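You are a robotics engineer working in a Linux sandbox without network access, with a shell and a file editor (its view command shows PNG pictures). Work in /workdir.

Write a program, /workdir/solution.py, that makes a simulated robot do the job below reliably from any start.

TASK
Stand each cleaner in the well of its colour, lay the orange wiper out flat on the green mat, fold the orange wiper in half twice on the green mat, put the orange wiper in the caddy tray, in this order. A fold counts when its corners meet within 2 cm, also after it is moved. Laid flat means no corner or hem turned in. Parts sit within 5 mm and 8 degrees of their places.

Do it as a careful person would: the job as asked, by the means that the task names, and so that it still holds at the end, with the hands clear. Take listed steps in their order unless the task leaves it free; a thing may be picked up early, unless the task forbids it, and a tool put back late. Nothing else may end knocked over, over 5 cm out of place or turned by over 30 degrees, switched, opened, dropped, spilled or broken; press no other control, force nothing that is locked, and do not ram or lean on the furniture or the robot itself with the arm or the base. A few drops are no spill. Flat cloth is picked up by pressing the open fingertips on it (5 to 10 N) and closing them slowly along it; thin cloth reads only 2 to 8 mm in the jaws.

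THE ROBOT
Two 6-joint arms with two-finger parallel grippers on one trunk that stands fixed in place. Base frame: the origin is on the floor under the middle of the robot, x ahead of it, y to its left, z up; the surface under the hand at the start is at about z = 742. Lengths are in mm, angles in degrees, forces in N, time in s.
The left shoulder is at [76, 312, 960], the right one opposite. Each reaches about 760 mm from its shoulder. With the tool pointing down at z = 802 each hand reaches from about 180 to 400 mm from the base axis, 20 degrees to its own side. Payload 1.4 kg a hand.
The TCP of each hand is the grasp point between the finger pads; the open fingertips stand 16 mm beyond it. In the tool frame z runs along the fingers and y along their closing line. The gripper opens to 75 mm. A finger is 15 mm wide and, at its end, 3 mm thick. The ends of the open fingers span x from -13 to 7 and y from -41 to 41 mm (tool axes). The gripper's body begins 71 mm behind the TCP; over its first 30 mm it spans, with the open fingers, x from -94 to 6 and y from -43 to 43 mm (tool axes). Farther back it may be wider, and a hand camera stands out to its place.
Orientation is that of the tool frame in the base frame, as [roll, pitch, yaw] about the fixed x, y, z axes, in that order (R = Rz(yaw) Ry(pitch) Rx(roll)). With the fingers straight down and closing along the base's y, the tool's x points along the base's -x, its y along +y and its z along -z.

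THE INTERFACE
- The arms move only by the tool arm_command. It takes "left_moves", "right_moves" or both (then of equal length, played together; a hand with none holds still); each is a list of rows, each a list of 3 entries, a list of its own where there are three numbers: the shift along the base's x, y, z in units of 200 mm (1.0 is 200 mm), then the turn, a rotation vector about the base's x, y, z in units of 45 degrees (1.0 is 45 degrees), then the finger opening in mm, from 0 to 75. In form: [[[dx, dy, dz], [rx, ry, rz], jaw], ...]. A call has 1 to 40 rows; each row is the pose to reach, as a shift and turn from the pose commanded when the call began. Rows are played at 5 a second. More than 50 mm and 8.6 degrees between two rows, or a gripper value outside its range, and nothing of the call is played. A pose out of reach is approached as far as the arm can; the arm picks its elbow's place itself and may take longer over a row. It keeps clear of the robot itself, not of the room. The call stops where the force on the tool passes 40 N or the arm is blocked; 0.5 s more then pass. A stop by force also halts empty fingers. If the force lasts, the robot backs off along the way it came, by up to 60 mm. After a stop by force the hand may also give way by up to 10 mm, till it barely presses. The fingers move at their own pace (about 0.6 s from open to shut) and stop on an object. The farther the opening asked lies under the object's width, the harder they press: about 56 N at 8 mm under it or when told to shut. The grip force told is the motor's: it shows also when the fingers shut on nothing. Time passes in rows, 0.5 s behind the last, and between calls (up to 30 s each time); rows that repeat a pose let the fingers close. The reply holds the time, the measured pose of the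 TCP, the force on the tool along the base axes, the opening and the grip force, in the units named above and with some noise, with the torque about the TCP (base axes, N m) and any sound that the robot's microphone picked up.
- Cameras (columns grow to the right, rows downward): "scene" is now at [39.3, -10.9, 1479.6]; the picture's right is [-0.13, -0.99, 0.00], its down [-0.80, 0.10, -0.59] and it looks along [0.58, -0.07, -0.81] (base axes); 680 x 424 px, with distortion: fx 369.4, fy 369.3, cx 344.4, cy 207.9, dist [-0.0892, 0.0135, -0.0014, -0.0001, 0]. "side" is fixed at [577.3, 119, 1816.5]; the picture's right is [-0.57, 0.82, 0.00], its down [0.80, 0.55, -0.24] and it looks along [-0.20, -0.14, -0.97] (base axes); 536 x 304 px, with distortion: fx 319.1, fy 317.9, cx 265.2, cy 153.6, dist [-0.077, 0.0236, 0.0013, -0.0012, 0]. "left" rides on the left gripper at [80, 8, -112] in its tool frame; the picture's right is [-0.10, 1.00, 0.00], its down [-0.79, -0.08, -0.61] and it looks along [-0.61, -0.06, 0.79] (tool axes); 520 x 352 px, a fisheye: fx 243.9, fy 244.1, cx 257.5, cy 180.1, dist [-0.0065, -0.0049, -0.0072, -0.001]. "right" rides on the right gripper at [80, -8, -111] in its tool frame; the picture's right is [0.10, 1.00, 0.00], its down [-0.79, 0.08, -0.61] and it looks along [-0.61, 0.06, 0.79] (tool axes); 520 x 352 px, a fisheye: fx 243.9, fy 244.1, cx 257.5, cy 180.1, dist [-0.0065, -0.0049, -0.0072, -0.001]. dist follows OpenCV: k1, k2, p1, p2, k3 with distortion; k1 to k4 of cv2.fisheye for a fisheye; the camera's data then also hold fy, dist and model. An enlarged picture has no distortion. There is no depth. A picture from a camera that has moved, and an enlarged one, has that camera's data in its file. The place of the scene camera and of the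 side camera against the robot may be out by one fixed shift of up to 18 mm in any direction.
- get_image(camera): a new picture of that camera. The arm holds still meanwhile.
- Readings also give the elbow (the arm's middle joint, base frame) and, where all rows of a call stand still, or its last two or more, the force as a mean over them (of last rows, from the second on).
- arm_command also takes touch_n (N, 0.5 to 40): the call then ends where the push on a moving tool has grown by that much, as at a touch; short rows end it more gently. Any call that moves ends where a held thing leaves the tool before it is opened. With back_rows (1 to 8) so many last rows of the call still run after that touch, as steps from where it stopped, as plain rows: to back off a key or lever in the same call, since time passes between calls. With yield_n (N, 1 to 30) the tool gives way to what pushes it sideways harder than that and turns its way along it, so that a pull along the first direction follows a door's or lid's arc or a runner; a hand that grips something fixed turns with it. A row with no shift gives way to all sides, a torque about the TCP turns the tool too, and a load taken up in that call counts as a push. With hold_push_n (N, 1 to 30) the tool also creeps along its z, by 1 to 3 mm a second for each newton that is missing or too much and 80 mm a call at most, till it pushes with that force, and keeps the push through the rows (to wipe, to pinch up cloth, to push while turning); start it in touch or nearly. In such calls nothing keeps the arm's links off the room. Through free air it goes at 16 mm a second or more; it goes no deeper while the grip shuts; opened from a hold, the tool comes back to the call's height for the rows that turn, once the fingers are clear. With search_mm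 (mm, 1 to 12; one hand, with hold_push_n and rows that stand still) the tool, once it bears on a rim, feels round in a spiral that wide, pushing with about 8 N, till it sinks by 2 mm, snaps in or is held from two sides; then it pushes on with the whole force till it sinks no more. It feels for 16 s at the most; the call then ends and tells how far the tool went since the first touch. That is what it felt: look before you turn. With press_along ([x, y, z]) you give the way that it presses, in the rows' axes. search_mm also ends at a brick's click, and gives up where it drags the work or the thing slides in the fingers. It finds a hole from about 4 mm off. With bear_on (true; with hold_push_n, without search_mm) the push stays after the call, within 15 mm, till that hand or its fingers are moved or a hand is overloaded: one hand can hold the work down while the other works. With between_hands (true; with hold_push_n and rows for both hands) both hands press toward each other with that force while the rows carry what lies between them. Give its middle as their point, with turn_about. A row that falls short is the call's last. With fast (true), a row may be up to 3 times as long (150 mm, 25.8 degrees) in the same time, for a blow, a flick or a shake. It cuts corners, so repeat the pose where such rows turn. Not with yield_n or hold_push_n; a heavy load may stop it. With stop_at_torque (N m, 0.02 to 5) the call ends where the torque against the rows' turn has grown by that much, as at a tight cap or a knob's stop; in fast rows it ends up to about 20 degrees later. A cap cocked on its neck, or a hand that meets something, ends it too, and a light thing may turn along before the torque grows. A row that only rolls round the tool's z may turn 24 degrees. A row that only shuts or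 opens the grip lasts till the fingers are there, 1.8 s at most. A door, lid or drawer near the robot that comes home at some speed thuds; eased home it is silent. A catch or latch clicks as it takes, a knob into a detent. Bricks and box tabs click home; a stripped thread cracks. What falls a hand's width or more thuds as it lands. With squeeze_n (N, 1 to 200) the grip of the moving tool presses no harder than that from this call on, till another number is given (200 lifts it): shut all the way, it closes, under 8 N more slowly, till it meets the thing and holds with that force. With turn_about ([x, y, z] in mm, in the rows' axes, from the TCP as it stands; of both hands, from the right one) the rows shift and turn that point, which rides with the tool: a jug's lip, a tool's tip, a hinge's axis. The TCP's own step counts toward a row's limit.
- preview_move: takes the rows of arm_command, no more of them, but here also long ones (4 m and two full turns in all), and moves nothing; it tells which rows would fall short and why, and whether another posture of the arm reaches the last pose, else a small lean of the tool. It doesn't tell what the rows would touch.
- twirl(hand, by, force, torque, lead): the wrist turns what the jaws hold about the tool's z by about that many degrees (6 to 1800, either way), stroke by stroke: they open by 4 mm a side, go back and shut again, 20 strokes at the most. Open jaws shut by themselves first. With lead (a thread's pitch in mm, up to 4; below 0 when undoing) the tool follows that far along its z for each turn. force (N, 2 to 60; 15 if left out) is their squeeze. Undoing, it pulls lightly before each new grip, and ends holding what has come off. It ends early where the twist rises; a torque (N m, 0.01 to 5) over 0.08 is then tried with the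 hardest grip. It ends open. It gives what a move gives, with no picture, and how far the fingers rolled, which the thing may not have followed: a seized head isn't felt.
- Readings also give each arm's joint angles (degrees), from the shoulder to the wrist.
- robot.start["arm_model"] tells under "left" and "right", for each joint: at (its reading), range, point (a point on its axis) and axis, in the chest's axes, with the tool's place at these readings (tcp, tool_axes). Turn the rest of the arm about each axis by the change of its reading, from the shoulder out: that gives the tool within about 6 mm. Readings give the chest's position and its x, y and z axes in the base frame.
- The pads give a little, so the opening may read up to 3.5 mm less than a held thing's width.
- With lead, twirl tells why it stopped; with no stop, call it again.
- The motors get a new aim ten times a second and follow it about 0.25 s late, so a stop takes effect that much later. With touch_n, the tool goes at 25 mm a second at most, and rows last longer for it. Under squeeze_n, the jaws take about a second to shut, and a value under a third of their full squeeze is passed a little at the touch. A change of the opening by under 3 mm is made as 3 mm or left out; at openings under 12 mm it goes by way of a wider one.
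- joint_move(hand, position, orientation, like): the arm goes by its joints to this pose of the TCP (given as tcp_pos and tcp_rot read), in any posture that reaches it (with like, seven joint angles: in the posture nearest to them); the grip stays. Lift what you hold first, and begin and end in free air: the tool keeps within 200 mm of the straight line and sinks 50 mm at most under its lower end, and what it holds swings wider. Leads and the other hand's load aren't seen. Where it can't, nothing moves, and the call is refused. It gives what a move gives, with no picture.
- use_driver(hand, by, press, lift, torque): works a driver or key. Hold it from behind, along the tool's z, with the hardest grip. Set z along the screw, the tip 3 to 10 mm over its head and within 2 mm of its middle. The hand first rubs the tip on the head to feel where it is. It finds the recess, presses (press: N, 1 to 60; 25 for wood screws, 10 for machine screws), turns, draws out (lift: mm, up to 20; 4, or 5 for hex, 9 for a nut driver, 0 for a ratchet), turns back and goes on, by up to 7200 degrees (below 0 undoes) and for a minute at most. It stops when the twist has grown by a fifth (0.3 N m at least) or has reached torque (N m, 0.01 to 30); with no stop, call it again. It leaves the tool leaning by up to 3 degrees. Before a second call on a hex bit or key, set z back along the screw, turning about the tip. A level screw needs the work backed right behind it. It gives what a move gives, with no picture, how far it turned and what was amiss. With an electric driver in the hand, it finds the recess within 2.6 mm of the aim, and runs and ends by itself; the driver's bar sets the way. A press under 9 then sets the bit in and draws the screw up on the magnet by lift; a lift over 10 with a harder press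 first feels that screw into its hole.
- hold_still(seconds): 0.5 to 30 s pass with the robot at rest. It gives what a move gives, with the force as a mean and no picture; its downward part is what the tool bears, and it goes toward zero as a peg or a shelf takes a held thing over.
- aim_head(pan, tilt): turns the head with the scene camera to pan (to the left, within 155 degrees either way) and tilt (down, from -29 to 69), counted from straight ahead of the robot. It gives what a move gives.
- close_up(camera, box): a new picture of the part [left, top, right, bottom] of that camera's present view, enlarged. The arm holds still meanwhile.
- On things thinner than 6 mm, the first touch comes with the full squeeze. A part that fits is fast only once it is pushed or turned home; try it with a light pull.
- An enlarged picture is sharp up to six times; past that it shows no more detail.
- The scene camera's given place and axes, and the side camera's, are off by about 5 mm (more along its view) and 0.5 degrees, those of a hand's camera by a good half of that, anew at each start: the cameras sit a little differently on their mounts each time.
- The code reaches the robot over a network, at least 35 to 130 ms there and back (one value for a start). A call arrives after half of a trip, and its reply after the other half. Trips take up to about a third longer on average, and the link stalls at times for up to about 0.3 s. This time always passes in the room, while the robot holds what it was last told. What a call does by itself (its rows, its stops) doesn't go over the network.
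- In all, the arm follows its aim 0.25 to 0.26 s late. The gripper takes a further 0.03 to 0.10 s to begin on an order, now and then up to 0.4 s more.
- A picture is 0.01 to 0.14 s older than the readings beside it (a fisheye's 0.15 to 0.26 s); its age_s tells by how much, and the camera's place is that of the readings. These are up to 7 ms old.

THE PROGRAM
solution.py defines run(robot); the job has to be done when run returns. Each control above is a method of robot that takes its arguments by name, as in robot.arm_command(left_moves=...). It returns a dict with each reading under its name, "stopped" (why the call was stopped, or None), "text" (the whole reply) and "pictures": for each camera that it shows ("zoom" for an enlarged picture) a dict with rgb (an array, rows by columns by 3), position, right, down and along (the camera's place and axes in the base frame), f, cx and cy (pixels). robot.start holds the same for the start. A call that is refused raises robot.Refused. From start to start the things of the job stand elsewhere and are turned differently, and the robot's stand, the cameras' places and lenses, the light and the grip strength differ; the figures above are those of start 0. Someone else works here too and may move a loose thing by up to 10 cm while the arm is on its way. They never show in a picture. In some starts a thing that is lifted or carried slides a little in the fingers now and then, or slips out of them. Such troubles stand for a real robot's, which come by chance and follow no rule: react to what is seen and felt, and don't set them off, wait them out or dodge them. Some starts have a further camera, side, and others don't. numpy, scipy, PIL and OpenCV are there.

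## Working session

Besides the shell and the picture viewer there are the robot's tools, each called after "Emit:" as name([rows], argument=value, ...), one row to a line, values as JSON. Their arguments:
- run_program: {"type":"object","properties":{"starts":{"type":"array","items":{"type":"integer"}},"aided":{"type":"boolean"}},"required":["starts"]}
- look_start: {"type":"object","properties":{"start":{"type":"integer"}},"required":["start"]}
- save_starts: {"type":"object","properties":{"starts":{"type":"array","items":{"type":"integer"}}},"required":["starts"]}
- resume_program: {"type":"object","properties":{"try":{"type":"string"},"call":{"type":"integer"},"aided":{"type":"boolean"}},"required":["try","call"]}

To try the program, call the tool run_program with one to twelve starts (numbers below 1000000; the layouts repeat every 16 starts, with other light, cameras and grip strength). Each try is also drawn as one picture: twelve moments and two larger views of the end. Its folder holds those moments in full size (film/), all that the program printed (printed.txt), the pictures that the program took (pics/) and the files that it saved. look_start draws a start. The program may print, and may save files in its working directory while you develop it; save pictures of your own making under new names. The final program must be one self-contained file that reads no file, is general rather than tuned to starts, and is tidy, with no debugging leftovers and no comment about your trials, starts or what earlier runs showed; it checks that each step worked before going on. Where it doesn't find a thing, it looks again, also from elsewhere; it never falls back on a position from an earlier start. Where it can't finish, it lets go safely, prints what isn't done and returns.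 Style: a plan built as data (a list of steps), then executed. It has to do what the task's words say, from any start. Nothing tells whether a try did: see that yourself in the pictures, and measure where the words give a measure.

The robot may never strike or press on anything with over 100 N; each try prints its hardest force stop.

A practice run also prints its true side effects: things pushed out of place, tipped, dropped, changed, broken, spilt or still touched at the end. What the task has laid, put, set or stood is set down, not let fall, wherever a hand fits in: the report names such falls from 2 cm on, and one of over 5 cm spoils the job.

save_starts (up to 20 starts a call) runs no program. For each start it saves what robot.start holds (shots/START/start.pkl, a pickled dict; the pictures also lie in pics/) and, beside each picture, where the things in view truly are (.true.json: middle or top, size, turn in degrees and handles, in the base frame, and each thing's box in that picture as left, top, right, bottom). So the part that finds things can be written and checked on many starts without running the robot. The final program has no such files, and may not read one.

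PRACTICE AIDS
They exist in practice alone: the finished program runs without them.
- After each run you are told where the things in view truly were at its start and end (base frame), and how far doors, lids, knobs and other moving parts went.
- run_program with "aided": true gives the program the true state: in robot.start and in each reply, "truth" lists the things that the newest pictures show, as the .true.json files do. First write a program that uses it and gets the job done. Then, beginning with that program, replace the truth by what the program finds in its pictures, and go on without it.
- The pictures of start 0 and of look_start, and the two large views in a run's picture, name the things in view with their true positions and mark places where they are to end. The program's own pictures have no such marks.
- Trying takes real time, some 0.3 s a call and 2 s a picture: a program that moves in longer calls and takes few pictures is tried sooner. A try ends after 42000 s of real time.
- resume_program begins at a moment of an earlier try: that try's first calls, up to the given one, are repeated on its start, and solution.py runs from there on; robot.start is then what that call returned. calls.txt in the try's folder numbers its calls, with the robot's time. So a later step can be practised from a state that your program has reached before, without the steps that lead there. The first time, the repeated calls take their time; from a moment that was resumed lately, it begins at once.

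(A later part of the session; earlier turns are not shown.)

```bash
cd /workdir && cat src/70_spread.py src/80_fold.py dev/expP.py dev/cfg.py
```

```text
class Spreader(Wiper):
    """Opening the crumpled wiper and laying it out flat."""

    def __init__(self, bench):
        super().__init__(bench)
        self.last_held = []

    def target(self):
        """The place on the mat for the flat wiper, where both hands can work on it."""
        x, y = self.bench.mat
        return vec(max(375, x - 25), np.clip(-130, y - 35, y + 35))

    def drag(self, shape):
        """Lift the wiper by one end and draw it across the mat, so that a corner trails behind."""
        rig, (_, y) = self.rig, self.bench.mat
        free = (np.min([length(shape.points - place) for place in self.last_held], axis=0) if self.last_held
                else length(shape.points - shape.middle) - 0.5 * np.maximum(shape.points[:, 0] - shape.middle[0], 0))
        k = np.argmax(free + 0.3 * np.clip(shape.bend, 0, 90) - 2 * np.maximum(215 - shape.points[:, 0], 0)
                      - 2 * np.maximum(shape.points[:, 1] - y - 170, 0))
        hold = Hold(shape[k] + 20 * shape.inward(k), heading(shape.inward(k)) - 90, 60)
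        if not self.pinch(self.stances({"right": hold})):
            self.last_held = [hold.spot]
            raise Trouble("the fingers have missed the wiper")
        leftwards = shape.middle[1] < y - 110
        path = ((-320, 420), (-210, 370), (160, 40), (172, 18)) if leftwards else ((170, 410), (60, 360), (-305, 40), (-320, 18))
        rot = tool(azimuth_of(rig.pose("right")), 0)
        self.lead([{"right": Pose(tip, rot)} for tip in
                   [at_height(rig.tip("right"), 950)] + [vec(365, y + left, MAT_Z + up) for left, up in path[:1]]], 36)
        self.lead([{"right": Pose(vec(365, y + left, MAT_Z + up), rot)} for left, up in path[1:]], 36)
        self.last_held = [rig.tip("right")[:2]]
        self.let_go(["right"])

    @staticmethod
    def hold_at(shape, k, other, depth):
        """How to take the outline at point k, with the other hand at the place other."""
        along = unit(other - shape[k])
        if shape.bend[k] <= 45:
            return Hold(shape[k] + (8 + depth) * shape.inward(k) + 25 * (shape.bend[k] < -10) * along, heading(along), 45)
        corner, *hems = shape.vertex(k)
        side, held = sorted(hems, key=lambda hem: abs(hem @ along))
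        corner = corner + depth * unit(side + held)
        if shape.share < 0.66:
            return Hold(corner + 14 * unit(side + held), heading(side + held) - 90, 30)
        return Hold(corner + 11 * held + 24 * side, heading(side) - 90, 12, opening=46, sweep=1)

    def pair(self, shape, depth):
        """Stances at the two points that are most likely the ends of one hem, or None."""
        def freedom(k):
            return min([280] + [length(shape[k] - place) for place in self.last_held])

        found = []
        for (k, flaw), way in itertools.product(shape.corners(), (1, -1)):
            end, worth = shape.straight_from(k, way)
            skew = abs(wrap(heading(shape[end] - shape[k]) - 90, 180))
            found.append((0.3 * worth + 0.2 * freedom(k) + 0.12 * freedom(end) - flaw - 0.15 * skew, k, end))
        for score, k, end in sorted(found, reverse=True):
            holds = sorted([self.hold_at(shape, k, shape[end], depth), self.hold_at(shape, end, shape[k], depth)],
                           key=lambda hold: -hold.spot[1])
            span = holds[0].spot - holds[1].spot
            if score > 60 and length(span) > 95 and abs(heading(span) - 90) < 85:
                with contextlib.suppress(Trouble):
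                    LOG('PAIR', score, span); MARK([h.spot for h in holds])  #dev
                    return self.stances(dict(zip(HANDS, holds)))
        return None

    def stretch(self):
        """Draw the hands apart till the cloth between them is taut; tell how far apart they are then."""
        rig = self.rig
        for rows in (8, 20, 20):
            before = rig.tip("right")
            rig.stand({"right": [0] * rows}, hold_push_n=3, press_along=unit(at_height(before - rig.tip("left"), 0)).tolist())
            gap = length(rig.tip("right") - rig.tip("left"))
            LOG('stretch', length(rig.tip("right") - before), 'gap', gap)  #dev
            if not self.holds():
                raise Trouble("the wiper has slipped out of the fingers")
            if length(rig.tip("right") - before) < 2.2 * rows or gap > 380:
                break
        return gap

    def lay(self, stances):
        """Take the wiper up with both hands, let it hang open and draw it onto the mat."""
        rig, target = self.rig, self.target()
        if not self.pinch(stances):
            raise Trouble("the fingers have missed the wiper")
        span = rig.tip("left") - rig.tip("right")
        azimuth = azimuth_of(rig.pose("right")) + wrap(90 - heading(span))
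        rots = {"left": tool(-85, 0), "right": tool(85 if azimuth > -10 else -85, 0)}

        def leg(x, gap, height):
            y = target[1] if gap > 220 else max(target[1], self.bench.mat[1] + 125 - gap / 2)
            return {hand: Pose(vec(x, y + SIDE[hand] * gap / 2, MAT_Z + height), rots[hand]) for hand in HANDS}

        def drop(gap):
            return np.hypot(280, max(265 - gap, 0))

        self.lead([{hand: Pose(at_height(rig.tip(hand), MAT_Z + 120), tool(azimuth_of(rig.pose(hand)), 0)) for hand in HANDS},
                   leg(430, length(span) - 8, drop(length(span)) + 25)], 36)
        gap = self.stretch() - 3
        end = target[0] - 135 if gap > 220 else 262
        self.lead([leg(600, gap, drop(gap) + 10)], 25)
        rig.wait(0.8)
        self.lead([leg(545, gap, drop(gap) - 15), leg(end + 35, gap, 30), leg(end, gap, 13)], 26)
        self.last_held = [rig.tip(hand)[:2] for hand in HANDS]
        rig.try_move({hand: shifted(rig.pose(hand), vec(-18, 20 * SIDE[hand], 0)) for hand in HANDS}, 8, dict.fromkeys(HANDS, 16))
        self.bench.park(*HANDS)

    def smooth(self, shape, flawed):
        """Stroke the flawed corners outward with one hand, while the other holds the opposite corner down."""
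        rig, corners = self.rig, shape.quad(0)
        cuts = length(shape.nearest(corners) - corners)
        for ends in ({"left": 3, "right": 1}, {"left": 2, "right": 0}):
            if not flawed[list(ends.values())].any():
                continue
            holds, strokes = {}, {}
            for hand, k in ends.items():
                hems = corners[k] - corners[[k - 1, k - 3]]
                lacks = np.maximum(WIPER_SIZE - 4 - length(hems), 0)
                holds[hand] = Hold(corners[k] + (lacks + 12) @ unit(hems), rig.arms[hand].bearing(corners[k]), 90,
                                   opening=0, period=360)
                strokes[hand] = (2 * lacks + 34 + 1.2 * cuts[k]) @ unit(hems)
            stances = {hand: stance._replace(pose=shifted(stance.pose, vec(-strokes[hand], 0)))
                       for hand, stance in self.stances(holds).items()}
            self.hover(stances, 9)
            for hand in (hand for hand in HANDS if flawed[ends[hand]]):
                rig.settle({hand: shifted(stance.pose, 9 * UP) for hand, stance in stances.items()}, 6)
                self.press(HANDS, 5, 6)
                self.press([OTHER[hand]], 8, 2, bear_on=True)
                HAND(hand, 'stroke'); HAND(OTHER[hand], 'pin')  #dev
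                self.rub(hand, strokes[hand])
                HAND(hand, 'stroked'); HAND(OTHER[hand], 'pin')  #dev
                self.raise_hands(HANDS, 18)
        self.bench.park(*HANDS)

    def flaws(self, shape):
        """For each corner, whether it or a hem that ends there is not out flat; None if the wiper is not laid out at all."""
        corners = shape.quad(0)
        hems = np.roll(corners, -1, axis=0) - corners
        if shape.share < 0.8 or length(shape.middle - self.target()) > 55 or abs(heading(hems[0] - hems[2])) > 15:
            return None
        short = length(hems) < WIPER_SIZE - (13 if shape.share > 0.945 else 0)
        LOG('sides', length(hems), 'cuts', length(shape.nearest(corners) - corners))  #dev
        return short | np.roll(short, 1) | (length(shape.nearest(corners) - corners) > 7)

    def spread(self):
        """Lay the wiper out flat on the mat."""
        mishaps = smoothed = 0
        for attempt in range(24):
            shape = self.outline()
            flawed = self.flaws(shape)
            if flawed is not None and not flawed.any() and smoothed:
                return
            LIMIT(self)  #dev
            try:
                if flawed is not None and smoothed < (2 if shape.share > 0.9 else 1):
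                    smoothed += 1
                    TAG('smooth')  #dev
                    self.smooth(shape, flawed | (smoothed == 1))
                    continue
                smoothed = 0
                stances = attempt and mishaps < 2 and self.pair(shape, 8 * mishaps)
                TAG('lay' if stances else 'drag')  #dev
                if stances:
                    self.lay(stances)
                else:
                    self.drag(shape)
                mishaps = 0
            except Trouble as trouble:
                LOG('TROUBLE', trouble); TAG('trouble')  #dev
                mishaps += 1
                self.let_go()
        raise Trouble("the wiper does not come to lie flat")


class Folder(Wiper):
    """Folding the flat wiper and putting it in the tray.

    For each fold the hands lift the wiper along the line of the fold, so that its halves hang side by side, and
    draw it down onto the mat."""

    FIRST, SECOND = 72.0, 30.0  # the headings from the open ends to the crease, after each fold

    def lay_double(self, crease, way, run, tilts, level=None):
        """Lift the ridge that the hands hold, and lay it at crease with its flaps trailing behind it along way."""
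        rig = self.rig
        level = level or {hand: Pose(rig.tip(hand), rig.pose(hand).rot) for hand in HANDS}
        middle = (level["left"].pos + level["right"].pos) / 2
        swivel = wrap(heading(way) + 90 - heading(level["left"].pos - middle))

        def leg(place, height, share=1.0, tilt=0.0):
            spin = turn(share * swivel * UP)
            return {hand: Pose(at_height(place + (spin @ (pos - middle))[:2], MAT_Z + height),
                               turn(vec(tilt * leftward(way), 0)) @ spin @ rot) for hand, (pos, rot) in level.items()}

        self.lead([leg(middle[:2], height, 0) for height in (70, 160)], 22)
        self.lead([leg(middle[:2] + share * (crease - run * way - middle[:2]), 160, share, share * tilts[0])
                   for share in (0.25, 0.5, 0.75, 1)] + [leg(crease - run * way, 139, 1, tilts[0])], 24)
        PEEK(self, 'hang', 'right')  #dev
        if not self.holds():
            raise Trouble("the wiper has slipped out of the fingers")
        self.lead([leg(crease - back * run * way, height, 1, np.interp(back, (0.2, 0.75), tilts[::-1]))
                   for back, height in ((0.75, 109), (0.46, 65), (0.18, 22), (0, 14))], 22)
        PEEK(self, 'laid', 'right')  #dev
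        rig.stand(dict.fromkeys(HANDS, [15, 30]))
        self.lead([leg(crease + 25 * way, 60, 1, tilts[1])], 25)
        self.bench.park(*HANDS)

    def fold_once(self):
        corners = self.outline().quad(0)
        right, left = corners[:2].mean(axis=0), corners[2:].mean(axis=0)
        along = unit(left - right)
        FLAPS(self, right, along)  #dev
        if not self.pinch(self.stances({hand: Hold(spot, heading(-along), 3, opening=52, period=360)
                                        for hand, spot in (("right", right + 10 * along), ("left", left - 10 * along))})):
            raise Trouble("the fingers have missed the wiper")
        y, way = self.bench.mat[1], toward(self.FIRST)
        self.lay_double(vec(384, np.clip(-135, y - 70, y + 58)) + 73 * way, way, 195, (20, 35))

    def fold_again(self):
        """Pinch the crease and lift it till both open hems rise in an arch, where the other hand can shut on them."""
        rig, shape = self.rig, self.outline()
        corners = shape.quad(self.FIRST)
        hem, crease = shape.nearest(np.array([corners[[0, 3]].mean(axis=0), corners[1:3].mean(axis=0)]))
        along = unit(crease - hem)
        FLAPS(self, hem, along)  #dev
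        waiting = self.stances({"right": Hold(hem + 16 * along, heading(along), 3, opening=52, lean=36, period=360)})
        self.hover(waiting, 16)
        for depth in np.arange(3) * 3 + EDGE():
            spot = crease - depth * along
            if self.pinch(self.stances({"left": Hold(spot, heading(-along), 3, opening=54, lean=18, period=360)})):
                break
        else:
            raise Trouble("the fingers have missed the crease")
        ARCH(self, 'pinched', hem, along)  #dev
        for height in (72, 87, 102):
            poses = {"left": tip_pose(at_height(spot - (height - 56) / 2 * along, MAT_Z + height), tool(heading(-along), 32)),
                     "right": shifted(waiting["right"].pose, 11 * UP)}
            rig.move(poses, step=10)
            rig.settle(poses)
            ARCH(self, 'arch', hem, along)  #dev
            rig.stand({"right": [0, 0]})
            ARCH(self, 'shut', hem, along)  #dev
            if 2.85 < rig.width("right") < 8:
                break
            rig.stand({"right": [52]})
        else:
            raise Trouble("the fingers do not get hold of both layers")
        tip, gap = rig.tip("left"), length(rig.tip("left") - rig.tip("right")) + 4
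        level = {"left": Pose(tip, tool(heading(-along), 27)),
                 "right": Pose(tip - vec(gap * along, 0), tool(heading(along), 30))}
        rig.move({hand: tip_pose(*pose) for hand, pose in level.items()}, step=12)
        y = self.bench.mat[1]
        self.lay_double(vec(395, np.clip(-105, y - 45, y + 120)), toward(self.SECOND), 170, (0, 25), level)

    def slide_flap(self, spot, way, distance):
        """Push the upper flap toward the crease, or draw it away from it."""
        rig = self.rig
        self.hover(self.stances({"right": Hold(spot, heading(way), 10, opening=70, period=360)}))
        self.press(["right"], 4, 6)
        start = rig.tip("right")
        for _ in range(3):
            missing = distance - (rig.tip("right") - start)[:2] @ way
            if missing * np.sign(distance) > 2:
                self.rub("right", (missing + 2 * np.sign(distance)) * way)
        LOG('slid', distance, rig.tip("right") - start)  #dev
        self.raise_hands(["right"])

    def stow(self):
        """Take the folded wiper by its crease and draw it over the rim into the tray."""
        rig, shape = self.rig, self.outline()
        corners = shape.quad(self.SECOND)
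        crease, way = shape.nearest(corners[1:3].mean(axis=0)), leftward(unit(corners[1] - corners[2]))
        hold = Hold(crease - 24 * way, heading(way) - 90, 5, opening=40, sweep=-1, lean=5, period=360, roll=7)
        if not self.pinch(self.stances({"left": hold}), 17):
            raise Trouble("the fingers have missed the crease")
        PEEK(self, 'taken', 'left')  #dev
        tray, rot = self.bench.on_mat(-66, 325), rig.pose("left").rot
        swivel = wrap(self.bench.mat_yaw + 90 - heading(way))
        start = vec(tray[0], min(shape.middle[1] + 110, tray[1] - 150))
        legs = [(between(Pose(hold.spot, rot), Pose(start, turn(swivel * UP) @ rot), share), 28) for share in (0.5, 1)]
        legs += [(Pose(tray + [0, left], legs[1][0].rot), height) for left, height in ((-125, 45), (-35, 48), (25, 30), (54, 16))]
        for (place, rot), height in legs:
            self.lead([{"left": Pose(at_height(place, MAT_Z + height), rot)}], 16)
            PEEK(self, 'tow', 'left')  #dev
        rig.stand({"left": [14, 26]})
        self.raise_hands(["left"], 50)
        self.bench.park("left")

def stagger(bench, way):
    c = TC(bench)[:, :2] @ way; return c[~_DEV['top']].mean() - c[_DEV['top']].mean()

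def inspect(w, ahead, tag):
    rig, bench = w.rig, w.bench; TAG(tag); shape = w.outline(); q = shape.quad(ahead); way = leftward(unit(q[1] - q[2]))
    LOG('sides', length(q - np.roll(q, -1, 0)), 'stagger', stagger(bench, way)); more = dict(q=q, top=_DEV['top'], off=bench.mat - TRUTH('green mat')['top'][:2])
    SHOT(rig.look_at('scene', at_height(q + .25 * (q - shape.middle), 745)), tag + '_scene', extra=more)
    spot, az = ((q[0] + q[3]) / 2, heading(way)) if ahead == w.FIRST else (q[0], heading(way) + 45)
    bench.travel({'right': bench.aloft('right', at_height(spot + 45 * toward(az), MAT_Z + 55), tool(az, 30))}, {'right': 75}); rig.wait(.5)
    SHOT(rig.look('right') if ahead == w.FIRST else rig.look_at('right', at_height(spot + 60 * toward(np.arange(4) * 90), 745)), tag + '_hand', extra=more)
    return shape, q, way

def square(w, ahead, tag):
    shape, q, way = inspect(w, ahead, tag); s = stagger(w.bench, way)
    if 9 < abs(s) < 60:
        w.slide_flap((q[1] + q[2]) / 2 - (80 + s / 2) * way + (15 if ahead == w.SECOND else 0) * leftward(way), way, s); w.bench.park('right'); inspect(w, ahead, tag + '2')
    w.bench.park('right')

def folds(bench, stage=1):
    w = Folder(bench); rig = w.rig
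    if stage <= 1: w.fold_once(); square(w, w.FIRST, 'half')
    if stage <= 2: w.fold_again(); square(w, w.SECOND, 'quarter')
    w.stow(); SHOT(rig.look_at('scene', at_height(bench.on_mat(-66, 325) + 130 * toward(np.arange(4) * 90), 750)), 'tray'); DIST('tray', bench)

def run2(robot):
    rig, bench, w = setup(robot); _DEV['limit'] = 520
    Spreader(bench).spread(); folds(bench)

def run2(robot):
    rig, bench, w = restore(robot, '/workdir/runs/013_start8')
    sp = Spreader(bench); sp.smooth(sp.outline(), np.ones(4, bool)); folds(bench)
```

```bash
cd /workdir && cat dev/devtools.py dev/setup.py dev/last.sh build.sh; cat /tmp/dry/k.py
```

```text
# ================================================================ DEV ONLY
import pickle as _pickle, time as _time, os as _os
from PIL import Image as _Image
np.set_printoptions(precision=1, suppress=True, linewidth=200)
_DEV = dict(n=0, rig=None, t0=_time.time(), pics=0)
def LOG(*a):
    rig = _DEV['rig']
    with open('dev.log', 'a') as f:
        print(f"[{_DEV['n']} t{rig.state['t']:.0f}]" if rig else '', *[round(float(x), 1) if isinstance(x, (float, np.floating)) else x for x in a], file=f)
def TRUTH(name):
    return _DEV.setdefault('truth', {}).get(name)
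def CLOTH(tag=''):
    t = TRUTH('orange wiper')
    if t: LOG(tag, 'CLOTH', np.array(t['own_corners']).astype(int).tolist(), 'top', t['top_z'], 'open', str(t['lies_open']))
    return t
def HAND(h, tag=''):
    rig = _DEV['rig']; s = rig.state
    LOG(tag, h, 'tip', rig.tip(h), 'az', heading(-leftward(rig.pose(h).rot[:2, 1])), 'lean', np.degrees(np.arcsin(-rig.pose(h).rot[2, 0])), 'F', s[h + '_ft_force'], 'w', s[h + '_width'], s[h + '_gripper_force'])
def SHOT(pic, tag, marks=(), lines=(), extra=None):
    _os.makedirs('my', exist_ok=True); _DEV['pics'] += 1
    name = f"my/{_DEV['pics']:03d}_{tag}"
    im = np.ascontiguousarray(pic.rgb.copy())
    for l in lines:
        cv2.polylines(im, [np.int32(pic.pixels(l).round())], False, (0, 255, 255), 1)
    for m in marks:
        cv2.drawMarker(im, tuple(int(v) for v in pic.pixels(np.asarray(m, float)).round()), (0, 0, 255), cv2.MARKER_CROSS, 9, 1)
    _Image.fromarray(im).save(name + '.jpg', quality=88)
    rig = _DEV['rig']
    _pickle.dump(dict(pic={k: v for k, v in pic.__dict__.items() if k != 'rgb'}, png=cv2.imencode('.png', pic.rgb)[1], truth=dict(_DEV.get('truth', {})), n=_DEV['n'],
                      poses={h: tuple(rig.pose(h)) for h in HANDS}, widths={h: rig.width(h) for h in HANDS}, extra=_plain(extra)), open(name + '.pkl', 'wb'))
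def TAG(t): _DEV['tag'] = t
def TC(bench): return np.array(TRUTH('orange wiper')['own_corners']) + vec(bench.mat - TRUTH('green mat')['top'][:2], 0)
def DIST(tag, bench):
    t = TRUTH('orange wiper')
    if not t: return
    c = TC(bench); LOG(tag, 'C', c.round().astype(int).tolist(), 'd', [int(length(c[i] - c[j])) for i, j in ((0, 1), (1, 2), (2, 3), (3, 0), (0, 2), (1, 3))], 'top', t['top_z'], 'open', str(t['lies_open']))
def SEEN(w, picture, shape):
    tag = _DEV.pop('tag', 'look')
    SHOT(picture, tag, marks=TC(w.bench) if TRUTH('orange wiper') else [], extra=dict(border=shape.points, mat=w.bench.mat, yaw=w.bench.mat_yaw))
    DIST(f'== {tag} {shape.share:.3f}', w.bench)
def PEEK(w, tag, hand): SHOT(w.rig.look(hand), tag); DIST(tag, w.bench); HAND(hand)
def ARCH(w, tag, a, u):
    SHOT(w.rig.look('right'), tag, extra=dict(a=a, u=u)); HAND('right', tag)
    if TRUTH('orange wiper'): LOG('   rel', ((TC(w.bench) - w.rig.tip('right')) @ np.array([vec(u, 0), vec(leftward(u), 0), UP]).T).round().astype(int).tolist(), 'top', _DEV['top'])
def FLAPS(w, a, u):
    if TRUTH('orange wiper'): _DEV['top'] = (TC(w.bench)[:, :2] - a) @ leftward(u) > 0; LOG('flaps', (TC(w.bench)[:, :2] - a) @ leftward(u))
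def EDGE(): return 3 + 3 * (START % 2)
def LIMIT(w):
    if w.rig.state['t'] > _DEV.get('limit', 1e9): raise RuntimeError('time limit')
def _plain(x):
    if isinstance(x, dict): return {k: _plain(v) for k, v in x.items()}
    if isinstance(x, (list, tuple)): return [_plain(v) for v in x]
    if isinstance(x, Picture): return _plain(x.__dict__)
    return x
def KEEP(name, data): _pickle.dump(_plain(data), open(name + '.pkl', 'wb'))
START = int(_os.getcwd().split('start')[-1].split('_')[0]) if 'start' in _os.getcwd() else 0
_call = Rig.call
def _devcall(self, control, **k):
    _DEV['rig'] = self
    for t in self.state.get('truth', []): _DEV.setdefault('truth', {})[t['name']] = t
    r = _call(self, control, **k); _DEV['n'] += 1
    for t in r.get('truth', []): _DEV.setdefault('truth', {})[t['name']] = t
    if r.get('stopped'): LOG('  stop:', r['stopped'][:150])
    known = ('t:', 'left_', 'right_', 'left joints allow', 'right joints allow', 'chest', 'head pan', 'taken', 'stopped')
    odd = [l for l in r['text'].split('\n') if l and not l.startswith(known) and 'it has an f' not in l]
    if odd: LOG('  text:', ' | '.join(odd)[:300])
    return r
Rig.call = _devcall
def MARK(spots):
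    import glob
    f = sorted(glob.glob('my/*.pkl'))[-1]; d = _pickle.load(open(f, 'rb')); d['extra']['spots'] = [np.array(s) for s in spots]; _pickle.dump(d, open(f, 'wb'))
def ERR(bench, cleaner, rod):
    t = TRUTH(cleaner.name); m = TRUTH('green mat')
    if not (t and m and rod): return ''
    return f"err {rod.top + rod.axis * cleaner.height / 2 - t['centre'] - vec(bench.mat - m['top'][:2], 0)} tilt {t['tilt']}"

def furnish(bench):
    for name, (ahead, left, half, top) in bench.NEIGHBOURS.items(): bench.things[name] = Block(bench.on_mat(ahead, left), 0, half, TABLE_Z, top)
    for c in CLEANERS: bench.things['seat ' + c.name] = Post(bench.on_mat(64, 327 + c.seat), c.radius, 744 + c.height)
    bench.things.pop('caddy', None)
    for name, (ahead, left, half, top) in Caddy.PARTS.items(): bench.things[name] = Block(bench.on_mat(64 + ahead, 327 + left), 0, half, TABLE_Z, top)

def setup(robot):
    rig = Rig(robot); bench = Bench(rig); w = Wiper(bench)
    if 'green mat' not in _DEV.get('truth', {}):
        for t in robot.start.get('truth', []): _DEV.setdefault('truth', {})[t['name']] = t
    bench.park(*HANDS); bench.find_mat(); LOG('mat', bench.mat, bench.mat_yaw, rig.scene_error.pos, TRUTH('green mat')['top'])
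    d = bench.mat - TRUTH('green mat')['top'][:2]
    furnish(bench)
    for n in ('contact cleaner can', 'alcohol bottle', 'swab tube', 'grease pen'):
        t = TRUTH(n)
        if t: bench.things[n] = Post(vec(t['centre'][:2]) + d, t['size'][0] / 2, t['foot_top_z'][1])
    for h in HANDS: bench.true_arm(h)
    save(rig, bench)
    return rig, bench, w

def save(rig, bench):
    _pickle.dump(dict(errors={h: rig.arms[h].errors for h in HANDS}, scene=tuple(rig.scene_error), mat=bench.mat, yaw=bench.mat_yaw, things={k: (type(v).__name__, tuple(v)) for k, v in bench.things.items()}, truth=_DEV['truth']), open('state.pkl', 'wb'))

def restore(robot, folder):
    for cam in ('scene', 'left', 'right'):
        r = robot.get_image(camera=cam); robot.start.setdefault('pictures', {})[cam] = r['pictures'][cam]
        robot.start.update({k: v for k, v in r.items() if k != 'pictures'})
    rig = Rig(robot); bench = Bench(rig); w = Wiper(bench); s = _pickle.load(open(folder + '/state.pkl', 'rb'))
    for h in HANDS: rig.arms[h].errors = s['errors'][h]
    rig.scene_error = Pose(*s['scene']); bench.mat, bench.mat_yaw = s['mat'], s['yaw']; _DEV['truth'] = s['truth']; _DEV['rig'] = rig
    bench.things = {k: globals()[n](*v) for k, (n, v) in s['things'].items()}; furnish(bench)
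    return rig, bench, w

def run(robot):
    try: run2(robot)
    except Trouble as e:
        LOG('TROUBLE', e)
        for h in HANDS: HAND(h, 'end')
    except Exception:
        import traceback; LOG('CRASH', traceback.format_exc()); print('CRASH')
#!/bin/bash
cd /workdir; R=$(ls -d runs/* | tail -1); echo $R; cut -c1-170 $R/dev.log | grep -v " up \|half corners\|quarter corners\|flat corners"; rm -f v/m.png; python mont.py v/m.png ${1:-4} ${2:-0.6} $R/my/*.jpg
#!/bin/bash
# ./build.sh [extra files appended]  -> solution.py ; also dev/sol.py (sources only, importable)
cd /workdir; cat src/*.py > dev/sol.py; cat src/*.py "$@" > solution.py; python3 -c "import ast;ast.parse(open('solution.py').read())"
import sys,time; sys.path[:0]=['/workdir','/workdir/dev']
import solution as S, numpy as np, os
from fake import Fake
from solution import *
if os.path.exists('dev.log'): os.remove('dev.log')
for n in 'MARK SHOT DIST HAND PEEK ARCH FLAPS'.split(): setattr(S,n,lambda *a,**k:0)
S.stagger=lambda *a:20; S._DEV['top']=0; S._DEV['truth']={'green mat':{'top':[0,0,0]}}
for st,mat in ((8,(360,-95)),(2,(410,-245)),(1,(360,-245)),(11,(360,-45)),(14,(410,-95))):
    r=Fake(st); rig=Rig(r); bench=Bench(rig); bench.mat=vec(mat); S._DEV['rig']=rig; furnish(bench)
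    P={h:rig.pose(h) for h in HANDS}; J={h:75 for h in HANDS}; worst=[99,99,99,99,0]; where=['']*5
    def check(h,p,R,j):
        P[h]=rig.arms[h].true(Pose(p,R)); J[h]=j; room=rig.arms[h].room(P[h]); c=rig.arms[h].clearance(P[h],gripper_points(j),bench.obstacles())
        g=KDTree(placed(P[OTHER[h]],gripper_points(J[OTHER[h]]))).query(placed(P[h],gripper_points(j)))[0].min()
        l=rig.arms[h].clearance(P[h],gripper_points(j),rig.arms[OTHER[h]].limbs(P[OTHER[h]]))
        for k,v in enumerate([room,c,g,l,-np.degrees(np.arccos(-P[h].rot[2,2]))]):
            if v<worst[k]: worst[k]=v; where[k]=f'{h[0]}{tip_of(P[h]).astype(int)}' if v<(3 if k<4 else -50) else ''
    r.check=check
    def arm_command(_f=r.arm_command,**k):
        if 'left_moves' in k and 'right_moves' in k:
            r.check=None; p0={h:rig.reading(h) for h in HANDS}; out=_f(**k); r.check=check
            for rows in zip(k['left_moves'],k['right_moves']):
                for h,(d,t,j) in zip(HANDS,rows): P[h]=rig.arms[h].true(Pose(p0[h].pos+200*vec(d),turn(45*vec(t))@p0[h].rot)); J[h]=j
                for h,(d,t,j) in zip(HANDS,rows): check(h,p0[h].pos+200*vec(d),turn(45*vec(t))@p0[h].rot,j)
            return out
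        return _f(**k)
    r.arm_command=arm_command
    def poly(pts):
        pts=np.array(pts,float); return Outline(np.vstack([np.linspace(a,b,int(length(b-a)/2),endpoint=False) for a,b in zip(pts,np.roll(pts,-1,0))]))
    def rect(c,yaw,a,b): return poly([c+i*a*toward(yaw)+j*b*toward(yaw+90) for i,j in ((-1,-1),(1,-1),(1,1),(-1,1))])
    sp=Spreader(bench); w=Folder(bench); y=mat[1]
    flat=rect(sp.target(),0,146,146); half=rect(vec(384,np.clip(-135,y-70,y+58)),72,73,146); quarter=rect(vec(395,np.clip(-105,y-45,y+120))-62*toward(30),30,73,73)
    bench.park(*HANDS); print(mat)
    for name,shape,f in (('drag',quarter,lambda:sp.drag(quarter)),('lay',flat,lambda:(setattr(sp,'last_held',[flat.middle+[-140,140],flat.middle+[-140,-140]]),sp.lay(sp.pair(flat,0)))),('smooth',flat,lambda:sp.smooth(flat,np.ones(4,bool))),('fold1',flat,w.fold_once),('sq1',half,lambda:square(w,w.FIRST,'')),('fold2',half,w.fold_again),('sq2',quarter,lambda:square(w,w.SECOND,'')),('stow',quarter,w.stow)):
        if len(sys.argv)>1 and name not in sys.argv: continue
        S.Wiper.outline=lambda self:shape; worst[:]=[99,99,99,99,0]; t=time.time(); t0=r.s['t']
        try: f()
        except Trouble as e: print(e); bench.park(*HANDS)
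        print('  ',name,round(r.s['t']-t0),'s room/clear/gap/limb/tilt',np.round(worst).astype(int),*where)
```

```bash
cd /workdir && cat src/50_cleaners.py; cat dev/expI.py
```

```text
# ------------------------------------------------------------- the cleaners

# hole is the radius of the cleaner's well, and seat its place along the row of wells.
Cleaner = namedtuple("Cleaner", "name colour radius height cap_radius cap_height hole seat")
CLEANERS = (Cleaner("contact cleaner can", "red", 22.0, 125.0, 20.9, 30.0, 23.0, 66.5),
            Cleaner("alcohol bottle", "blue", 18.2, 100.0, 11.4, 21.0, 20.0, 12.5),
            Cleaner("swab tube", "green", 15.0, 90.0, 13.5, 21.5, 16.0, -34.5),
            Cleaner("grease pen", "yellow", 10.0, 110.0, 9.0, 21.0, 11.0, -74.5))
RIM_Z, FLOOR_Z = 778.0, 744.0
RING = 3.5  # the width of the coloured ring round each well

# How to move a cleaner: the poses that grip it where it is and in its well, each with the way that leads out.
Transfer = namedtuple("Transfer", "cleaner hand pick pick_exit place place_exit")
Ways = namedtuple("Ways", "poses exits cost gaps")


class Rod(namedtuple("Rod", "top axis")):
    """A cleaner's pose: the middle of its top, and the way from there to its foot."""

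    def at(self, depth):
        return self.top + np.multiply.outer(depth, self.axis)

    def placed(self, pose):
        return Rod(pose.pos + pose.rot @ self.top, pose.rot @ self.axis)


def barrel(rod, radius, depths, count=48):
    """Circles round a rod at these depths below its top."""
    first, second = np.linalg.svd(rod.axis[None])[2][1:]
    circle = radius * toward(np.arange(count) * 360 / count) @ [first, second]
    return (rod.at(depths)[:, None] + circle).reshape(-1, 3)


def hull(pixels):
    return pixels[cv2.convexHull(np.float32(pixels), returnPoints=False)[:, 0]]


def beyond(polygon, pixels):
    """How far each pixel lies outside a convex polygon."""
    normals = -leftward(unit(np.roll(polygon, -1, axis=0) - polygon))
    return (pixels @ normals.T - (polygon * normals).sum(axis=1)).max(axis=1)


def sight_caps(picture, cleaner, guess, spread, hinges=()):
    """The poses that explain a patch of a cleaner's colour as its cap, each after how well it does, best first.

    The top may lie off the guess by spread along the three axes, and the rod may have turned about the hinges."""
    def moved(x):
        return Rod(guess.top + x[:3] * spread, turn(x[3:] @ np.reshape(hinges, (-1, 3))) @ guess.axis)

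    def shape(x):
        return hull(picture.pixels(barrel(moved(x), cleaner.cap_radius, (0, cleaner.cap_height))))

    brush = cv2.getStructuringElement(cv2.MORPH_ELLIPSE, (1 + 2 * int(np.ptp(shape(np.zeros(3 + len(hinges))), axis=0).min() / 9),) * 2)
    labels, _ = ndimage.label(cv2.morphologyEx(np.uint8(mask_of(picture, cleaner.colour)), cv2.MORPH_OPEN, brush))
    found = [(0.0, guess)]
    for label in 1 + np.flatnonzero(np.bincount(labels.ravel())[1:] > 20):
        patch = np.argwhere(labels == label)[:, ::-1]
        across = np.linalg.svd(picture.rays(patch.mean(axis=0))[None])[2][1:]
        middle = guess.at(cleaner.cap_height / 2)
        x = vec(np.linalg.pinv(across * spread) @ across @ (picture.pos - middle), np.zeros(len(hinges)))
        if length(x) > 3 or not 0.35 < len(patch) / max(cv2.contourArea(np.float32(shape(x))), 1) < 2.2:
            continue
        border = outline(labels == label)
        x = robust_fit(lambda x: beyond(shape(x), border) + 0.9, x, (6, 1), lambda x: x, 5 / len(border) ** 0.5)
        shared = np.sum(beyond(shape(x), patch) < 0)
        found.append((shared / (cv2.contourArea(np.float32(shape(x))) + len(patch) - shared), moved(x)))
    return sorted(found, key=lambda item: -item[0])


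class Row(namedtuple("Row", "middle yaw")):
    """The caddy's row of wells; yaw is the heading from the tray to the wells."""

    def at(self, ahead, left):
        axis = toward(self.yaw)
        return self.middle + at_height(np.multiply.outer(ahead, axis) + np.multiply.outer(left, leftward(axis)), 0)

    def well(self, cleaner):
        return self.at(0, cleaner.seat)


def sight_wells(picture, guess, reach, cleaners, hidden):
    """The row of wells within reach of the guess, by the rings for these cleaners, or None.

    hidden are cleaners with their poses, in front of the rings."""
    masks = {cleaner: np.uint8(mask_of(picture, cleaner.colour)) for cleaner in cleaners}
    for cleaner, rod in hidden:
        cover = hull(picture.pixels(barrel(rod, cleaner.radius + 1, (0, cleaner.height))))
        cv2.fillConvexPoly(masks[cleaner], np.int32(cover), 0)
    steps = np.arange(-reach - 100, reach + 100.1, 1.5)
    ground = guess.middle + at_height(np.stack(np.meshgrid(steps, steps), axis=-1), 0)
    pixels = picture.pixels(ground)
    around = np.hypot(*np.meshgrid(*[np.arange(-33, 33.1, 1.5)] * 2))
    scores = {}
    for cleaner, mask in masks.items():
        ring, beside = (abs(around - cleaner.hole - RING / 2 - off) < 1.6 for off in (0, 5))
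        scores[cleaner] = cv2.filter2D(sample(mask, pixels) * picture.inside(pixels), -1,
                                       ring / ring.sum() - beside / beside.sum())
    yaws = guess.yaw + (np.arange(-30, 30.1, 1.5) if len(cleaners) > 1 else vec(0))
    votes = np.array([sum(np.roll(score, -np.int32(np.round(cleaner.seat * leftward(toward(yaw)) / 1.5))[::-1], (0, 1))
                          for cleaner, score in scores.items()) for yaw in yaws])
    k, *cell = np.unravel_index(np.argmax(votes), votes.shape)
    if votes.max() < 0.15 + 0.1 * len(cleaners):
        return None
    row = Row(ground[tuple(cell)], yaws[k])
    rays = {cleaner: picture.rays(np.argwhere(mask)[:, ::-1]) for cleaner, mask in masks.items() if mask.any()}

    def misses(x):
        moved = Row(row.middle + x[:3], row.yaw + x[3])
        return [length(strike(picture.pos, part, moved.middle[2]) - moved.well(cleaner)[:2]) - cleaner.hole - RING / 2
                for cleaner, part in rays.items()]

    x, whole = np.zeros(4), rays
    for band in (4.5, 3.2):
        rays = whole
        rays = {cleaner: part[abs(miss) < band] for (cleaner, part), miss in zip(whole.items(), misses(x))}
        x = robust_fit(lambda x: vec(*misses(x)), x, (6,), lambda x: x / 8, 8 / sum(map(len, rays.values())) ** 0.5)
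    return Row(row.middle + x[:3], row.yaw + x[3])


def sight_foot(picture, cleaner, well, rod, spread, resting):
    """The middle of a well and the shift of a held cleaner, from how its foot covers the dark hole; or None.

    The cleaner may lie off its guess by the rows of spread; a resting one stands on the rim."""
    def cover(shift, growth):
        sole = barrel(rod, cleaner.radius + growth - 1, (cleaner.height,))
        side = barrel(rod, cleaner.radius + growth, cleaner.height - vec(2, 45))
        return hull(picture.pixels(np.vstack([sole, side]) + shift))

    def border(mask):
        pixels = np.argwhere(mask & ~ndimage.binary_erosion(mask, border_value=1))[::2, ::-1]
        return pixels[length(strike(picture.pos, picture.rays(pixels), well[2]) - well[:2]) < cleaner.hole + 7]

    dark = cv2.GaussianBlur(np.float32(picture.rgb), (0, 0), 0.8).max(axis=-1) < 18
    inner = border(ndimage.binary_opening(dark, iterations=2))
    outer = border(ndimage.binary_closing(dark | mask_of(picture, cleaner.colour), iterations=2))
    outer = outer[beyond(cover(3 * rod.axis, 2), outer) > 0]
    if min(len(inner), len(outer)) < 50:
        return None
    rays, grain = (picture.rays(inner), picture.rays(outer)), length(well - picture.pos) / picture.lens[0, 0]

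    def misses(x):
        hole, ring = (length(strike(picture.pos, part, well[2] + x[2]) - well[:2] - x[:2]) - cleaner.hole for part in rays)
        return vec(np.maximum(hole, -grain * beyond(cover(x[3:6] @ spread, x[6]), inner)), ring - RING) + grain / 2

    def prior(x):
        height = (rod.at(cleaner.height) + x[3:6] @ spread - well - x[:3])[2]
        return vec(x[:3] / 3, x[3:6], x[6] / 0.35, resting * height / 0.2)

    fits = [robust_fit(misses, vec(np.zeros(5), slide, 0), (1.2, 0.4, 0.15), prior, 40 / len(inner) ** 0.5)
            for slide in (0, -1.2, 1.2)]
    x = min(fits, key=lambda x: np.minimum(abs(misses(x)), 0.5).sum())
    LOG('     fit', x[:3], x[3:6] * length(spread), x[6], 100 * np.mean(abs(misses(x)) < 0.35))
    SHOT(picture, 'foot', lines=[barrel(Rod(well + x[:3], UP), cleaner.hole, (0,)), barrel(rod, cleaner.radius + x[6], (cleaner.height - 2,)) + x[3:6] @ spread], extra=dict(colour=cleaner.colour, well=well, rod=rod, spread=spread, resting=resting))
    return (well + x[:3], x[3:6] @ spread) if np.mean(abs(misses(x)) < 0.35) > 0.45 else None


class Caddy:
    """Finding the cleaners and standing them in their wells."""

    LEANS = np.arange(-20, 70, 6.0)
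    DEPTHS = vec(12, 5)  # of the grip, below the cap
    AZIMUTHS = np.arange(-130, 131, 10.0)
    SLANTS = vec(0.8, 0.2)  # of the way in and out: 1 is along the fingers, 0 straight up

    # From the middle of the row of wells: how far ahead and to the left, half the size, and the top.
    PARTS = {"wells": (0, -2, (32, 100), RIM_Z), "front rim": (-229, -2, (3, 100), 768),
             "left rim": (-131, 96, (100, 3), 768), "right rim": (-131, -100, (100, 3), 768)}

    def __init__(self, bench):
        self.bench, self.rig = bench, bench.rig
        self.row, self.rods, self.seated = None, {}, set()

    def seat(self, cleaner):
        return Rod(at_height(self.row.well(cleaner), FLOOR_Z + cleaner.height), -UP)

    @staticmethod
    def post(cleaner, rod):
        return Post(rod.top[:2], cleaner.radius, rod.top[2])

    def locate(self, cleaner, picture):
        """Where a cleaner stands by a picture of the scene, with a closer look if that is news; or None."""
        def lies_at(rod, other):
            return length(strike(picture.pos, rod.top - picture.pos, other.top[2]) - other.top[:2]) < 5

        anywhere = Rod(vec(self.bench.on_mat(200, 250), TABLE_Z + cleaner.height), -UP)
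        rods = [rod for match, rod in sight_caps(picture, cleaner, anywhere, vec(130, 170, 0.2)) if match > 0.5]
        if cleaner in self.rods and any(lies_at(rod, self.rods[cleaner]) for rod in rods):
            return self.rods[cleaner]
        for rod in rods[:4]:
            closer = self.rig.look_at("scene", barrel(rod, 45, (-70, 40)))
            match, rod = sight_caps(closer, cleaner, rod, vec(35, 35, 0.2))[0]
            LOG('  closer', cleaner.colour, 100 * match)
            if match > 0.79:
                return self.seat(cleaner) if lies_at(rod, self.seat(cleaner)) else rod
        return None

    def survey(self, held=None):
        """Look for the caddy and the cleaners with the scene camera; tell which cleaners are not to be seen."""
        bench = self.bench
        area = at_height(bench.on_mat(vec(-60, -60, 450, 450), vec(-120, 560, -120, 560)), 800.0)
        picture = self.rig.look_at("scene", area)
        row = sight_wells(picture, self.row or Row(vec(bench.on_mat(60, 320), RIM_Z), bench.mat_yaw), 120,
                          CLEANERS, [(cleaner, self.seat(cleaner)) for cleaner in self.seated])
        if row is None:
            raise Trouble("the caddy is not to be seen")
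        self.row = Row(vec(strike(picture.pos, row.middle - picture.pos, RIM_Z), RIM_Z), row.yaw)
        for name, (ahead, left, half, top) in self.PARTS.items():
            bench.things[name] = Block(self.row.at(ahead, left)[:2], row.yaw, half, TABLE_Z, top)
        unseen = []
        for cleaner in (cleaner for cleaner in CLEANERS if cleaner != held):
            rod = self.locate(cleaner, picture)
            LOG('survey', cleaner.colour, rod and rod.top, ERR(bench, cleaner, rod))
            if rod is None:
                unseen.append(cleaner)
                continue
            (self.seated.add if rod.top[2] > TABLE_Z + cleaner.height + 2 else self.seated.discard)(cleaner)
            self.rods[cleaner] = rod
            bench.things[cleaner.name] = self.post(cleaner, rod)
        SHOT(picture, 'survey', marks=[self.row.well(c) for c in CLEANERS] + [r.top for r in self.rods.values()])
        return unseen

    def ways_in(self, hand, cleaner, rod, opening, rise, others):
        """All ways to grip an upright cleaner: poses, exits, a cost, and the gaps to the fixed and the other things."""
        lean, depth, azimuth, slant = np.meshgrid(self.LEANS, self.DEPTHS + cleaner.cap_height, self.AZIMUTHS,
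                                                  self.SLANTS, indexing="ij")
        poses = Pose(rod.top - depth[..., None] * UP, tool(azimuth.ravel(), lean.ravel()).reshape(*lean.shape, 3, 3))
        back = slant * np.tan(np.radians(np.clip(lean, 0, 48)))
        exits = (depth + 40)[..., None] * at_height(-back[..., None] * toward(azimuth), 1.0)
        arm = self.rig.arms[hand]
        room = np.min([arm.room(shifted(poses, shift)) for shift in (0, exits, rise * UP)], axis=0)
        reached = room > 3
        cost = np.where(reached, 2 * np.maximum(12 - room, 0) + 0.2 * abs(lean) + 2 * np.maximum(-lean, 0)
                        + 3 * (depth.max() > depth) + 0.04 * abs(wrap(azimuth - arm.bearing(rod.top))) + 1 - slant, np.inf)
        ways = Pose(poses.pos[reached] + np.multiply.outer((0, 0.45, 1), exits[reached]), poses.rot[reached])
        groups = {"fixed": [TABLE, *self.bench.obstacles([other.name for other in CLEANERS])], **others}
        gaps = {name: np.full(cost.shape, np.inf) for name in groups}
        for name, group in groups.items():
            if reached.any():
                gaps[name][reached] = clearance(ways, gripper_points(opening), group).min(axis=0)
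        return Ways(poses, exits, cost, gaps)

    def blindness(self, hand, cleaner, poses, post):
        """A cost for how far a post hides a cleaner's well from the camera of the hand that brings the cleaner."""
        well = self.row.well(cleaner)
        eyes = placed(poses, self.rig.mounts[hand].pos[None]) + (RIM_Z - FLOOR_Z) * UP
        gap = post.distance(well + (eyes - well) * np.linspace(0.05, 0.8, 16)[:, None]).min(axis=-1)
        return 300 * np.clip(0.9 - gap / cleaner.radius, 0, 1) ** 2

    def choose(self):
        """The transfer with which the safest order of all that are still to be made begins."""
        waiting = [cleaner for cleaner in self.rods if cleaner not in self.seated]
        options, blind = {}, {}
        for cleaner, hand in itertools.product(waiting, HANDS):
            others = {(other, seated): [self.post(other, self.seat(other) if seated else self.rods[other])]
                      for other in self.rods for seated in (False, True) if other != cleaner}
            options[cleaner, hand] = (
                self.ways_in(hand, cleaner, self.rods[cleaner], 2 * cleaner.radius + 18, 20, others),
                self.ways_in(hand, cleaner, self.seat(cleaner), 2 * cleaner.radius + 8, 50, others))
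            blind[cleaner, hand] = {key: self.blindness(hand, cleaner, options[cleaner, hand][1].poses, post)
                                    for key, (post,) in others.items()}

        @functools.cache
        def best(cleaner, seated):
            found = []
            for hand in HANDS:
                costs, around = [], [(other, other in seated) for other in self.rods if other != cleaner]
                for _, _, cost, gaps in options[cleaner, hand]:
                    gap = np.min([gaps[key] for key in ["fixed", *around]], axis=0)
                    costs.append(cost + 0.25 * np.maximum(18 - gap, 0) ** 2 + 1000 * (gap < 2))
                costs[1] += sum(blind[cleaner, hand][key] for key in around)
                total = sum(cost.min(axis=(2, 3)) for cost in costs)
                grip = np.unravel_index(np.argmin(total), total.shape)
                ends = []
                for (poses, exits, _, gaps), cost in zip(options[cleaner, hand], costs):
                    k = grip + np.unravel_index(np.argmin(cost[grip]), cost.shape[2:])
                    ends += [Pose(poses.pos[k], poses.rot[k]), exits[k]]
                found.append((total[grip], Transfer(cleaner, hand, *ends)))
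            return min(found, key=lambda item: item[0])

        orders = [[best(cleaner, frozenset(self.seated.union(order[:k]))) for k, cleaner in enumerate(order)]
                  for order in itertools.permutations(waiting)]
        order = min(orders, key=lambda order: sum(min(cost, 3000 - 100 * k) for k, (cost, _) in enumerate(order)))
        LOG('order', *[f"{t.cleaner.colour} {t.hand[0]} c{c:.0f} lean{np.degrees(np.arcsin(-t.pick.rot[2, 0])):.0f} az{heading(-leftward(t.pick.rot[:2, 1])):.0f}/{heading(-leftward(t.place.rot[:2, 1])):.0f} |" for c, t in order])
        if order[0][0] >= 1000:
            raise Trouble(f"no hand has room to move the {order[0][1].cleaner.name}")
        return order[0][1]

    def pick(self, transfer):
        """Take a cleaner off the table; tell its pose in the tool frame."""
        rig, cleaner, hand = self.rig, transfer.cleaner, transfer.hand
        self.bench.travel({hand: shifted(transfer.pick, transfer.pick_exit)}, {hand: 2 * cleaner.radius + 18})
        rig.wait(0.5)
        picture = rig.look(hand)
        SHOT(picture, 'before', marks=[r.top for r in self.rods.values()])
        for other, known in self.rods.items():
            sightings = [(match, length(unit(rod.top - picture.pos) - unit(known.top - picture.pos)) > 0.07)
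                         for match, rod in sight_caps(picture, other, known, vec(40, 40, 3)) if match]
            if sightings and sightings[0][0] > 0.87 and all(elsewhere for _, elsewhere in sightings):
                raise Trouble(f"the {other.name} has been moved")
        known = self.rods[cleaner]
        picture = rig.look_at(hand, barrel(known, cleaner.cap_radius + 15, (-12, cleaner.cap_height + 12)))
        match, rod = sight_caps(picture, cleaner, known, vec(5, 5, 4))[0]
        shift = rod.top - known.top
        LOG('  before', shift, 100 * match)
        if match < 0.6:
            raise Trouble(f"the {cleaner.name} is not where it was")
        grip = shifted(transfer.pick, shift)
        rig.move({hand: shifted(grip, 0.5 * transfer.pick_exit)}, step=20)
        rig.move({hand: grip}, step=14)
        rig.settle({hand: grip})
        HAND(hand, f'  at grip {tip_of(grip)}')
        rig.stand({hand: np.linspace(rig.width(hand), 2 * cleaner.radius - 10, 6).tolist() + [0, 0]})
        HAND(hand, '  gripped')
        if abs(rig.width(hand) - 2 * cleaner.radius + 1.2) > 3:
            raise Trouble(f"the fingers did not shut on the {cleaner.name}")
        pose = rig.pose(hand)
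        return Rod((rod.top - pose.pos) @ pose.rot * [1, 0, 1], unit(rod.axis @ pose.rot * [1, 0, 1]))

    def carry(self, transfer, held, goal):
        cleaner, hand = transfer.cleaner, transfer.hand
        load = barrel(held, cleaner.radius, np.linspace(0, cleaner.height, 8), 8)
        self.rig.move({hand: shifted(self.rig.pose(hand), 12 * UP)}, step=10)
        self.rig.move({hand: self.bench.route(hand, goal, [load], [cleaner.name])}, step=30)

    def lower(self, hand, forces):
        """Let the hand sink, with these forces in turn, till it bears on something."""
        for force in forces:
            height = self.rig.tip(hand)[2]
            self.rig.stand({hand: [0] * (3 + force)}, hold_push_n=force, press_along=[0, 0, -1])
            LOG('   lower', height - self.rig.tip(hand)[2], self.rig.state[hand + '_ft_force'])
            if height - self.rig.tip(hand)[2] < 0.8 * force + 1:
                return

    def release(self, transfer, way_out):
        self.rig.stand({transfer.hand: [2 * transfer.cleaner.radius + 8] * 2})
        self.rig.move({transfer.hand: shifted(self.rig.pose(transfer.hand), way_out)}, step=20)

    def insert(self, transfer, held):
        """Bring a held cleaner's foot over its well, watching it, and lower it to the bottom."""
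        rig, cleaner, hand = self.rig, transfer.cleaner, transfer.hand
        self.carry(transfer, held, shifted(transfer.place, (RIM_Z - FLOOR_Z + 18) * UP))
        rig.wait(0.5)
        picture = rig.look_at(hand, barrel(Rod(self.row.well(cleaner), UP), cleaner.hole + 22, (0,)))
        row = sight_wells(picture, self.row, 18, [cleaner], [(cleaner, held.placed(rig.pose(hand)))])
        SHOT(picture, 'rings', lines=[barrel(Rod(row.well(cleaner), UP), cleaner.hole, (0,))] if row else [])
        if row is None:
            raise Trouble(f"the well of the {cleaner.name} is not where it was")
        LOG('  rings', row.middle - self.row.middle, ERR(self.bench, cleaner, held.placed(rig.pose(hand))))
        rot = turn(np.degrees(np.cross(transfer.place.rot @ held.axis, -UP))) @ transfer.place.rot
        spread = np.array([2 * np.cross([0, 1, 0], held.axis), [0, 1, 0], 4 * held.axis])
        well, foot = row.well(cleaner), held.at(cleaner.height)

        def watch(resting):
            pose = rig.pose(hand)
            picture = rig.look_at(hand, barrel(Rod(well, UP), cleaner.hole + 8, (0, 10)))
            seen = sight_foot(picture, cleaner, well, held.placed(pose), spread @ pose.rot.T, resting)
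            if seen: LOG('   foot', placed(pose, (held.at(cleaner.height) + seen[1] @ pose.rot)[None])[0] - seen[0], 'resting' if resting else '')
            else: LOG('   foot unseen')
            return (seen[0], held.at(cleaner.height) + seen[1] @ pose.rot) if seen else (well, foot)

        def depth():
            return well[2] - placed(rig.pose(hand), foot[None])[0, 2]

        for attempt in range(6):
            for height in (11, 7.5, 4.5, 2.5):
                rig.nudge(hand, Pose(well + height * UP - rot @ foot, rot))
                if height > 3:
                    well, foot = watch(resting=False)
            LOG('   FOOT', placed(rig.pose(hand), foot[None])[0] - well)
            self.lower(hand, (3, 4, 5, 5))
            if depth() > 7:
                break
            well, foot = watch(resting=True)
            held, spread = Rod(foot - cleaner.height * held.axis, held.axis), 0.8 * unit(spread)
            if abs(rig.width(hand) - 2 * cleaner.radius) > 5:
                raise Trouble(f"the {cleaner.name} has slipped in the fingers")
        else:
            raise Trouble(f"the {cleaner.name} does not go into its well")
        if depth() < RIM_Z - FLOOR_Z - 6:
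            self.lower(hand, (8, 8))
        LOG('   END', placed(rig.pose(hand), foot[None])[0] - well, 'attempts', attempt + 1)
        self.release(transfer, transfer.place_exit)
        self.bench.things[cleaner.name] = self.post(cleaner, self.seat(cleaner))
        self.seated.add(cleaner)

    def put_back(self, transfer, held):
        self.carry(transfer, held, shifted(transfer.pick, 12 * UP))
        self.lower(transfer.hand, (3, 3, 3, 3))
        self.release(transfer, transfer.pick_exit)

    def move(self, transfer):
        """Make one transfer; a cleaner that cannot be brought into its well is stood where it was."""
        held = self.pick(transfer)
        try:
            self.insert(transfer, held)
        except Trouble:
            if self.rig.jaw[transfer.hand] == 0 and self.rig.width(transfer.hand) > 10:
                self.put_back(transfer, held)
            raise

def run2(robot):
    rig = Rig(robot); bench = Bench(rig); caddy = Caddy(bench)
    bench.park(*HANDS); bench.find_mat(); LOG('mat', bench.mat, bench.mat_yaw, rig.scene_error.pos, TRUTH('green mat')['top'])
    LOG('unseen', caddy.survey(), 'row', caddy.row.middle - vec(bench.mat, 0), caddy.row.yaw)
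    for h in HANDS: bench.true_arm(h)
    for attempt in range(7):
        unseen = caddy.survey()
        LOG('unseen', [c.colour for c in unseen], 'seated', [c.colour for c in caddy.seated])
        for c in unseen: caddy.rods.pop(c, None); caddy.seated.discard(c)
        if len(caddy.seated) + len(unseen) == 4: break
        t = caddy.choose()
        try:
            caddy.move(t)
        except Trouble as e:
            LOG('TROUBLE', e); HAND(t.hand); SHOT(rig.look('scene'), 'trouble'); SHOT(rig.look(t.hand), 'trouble')
        bench.park(t.hand)
    save(rig, bench)
```

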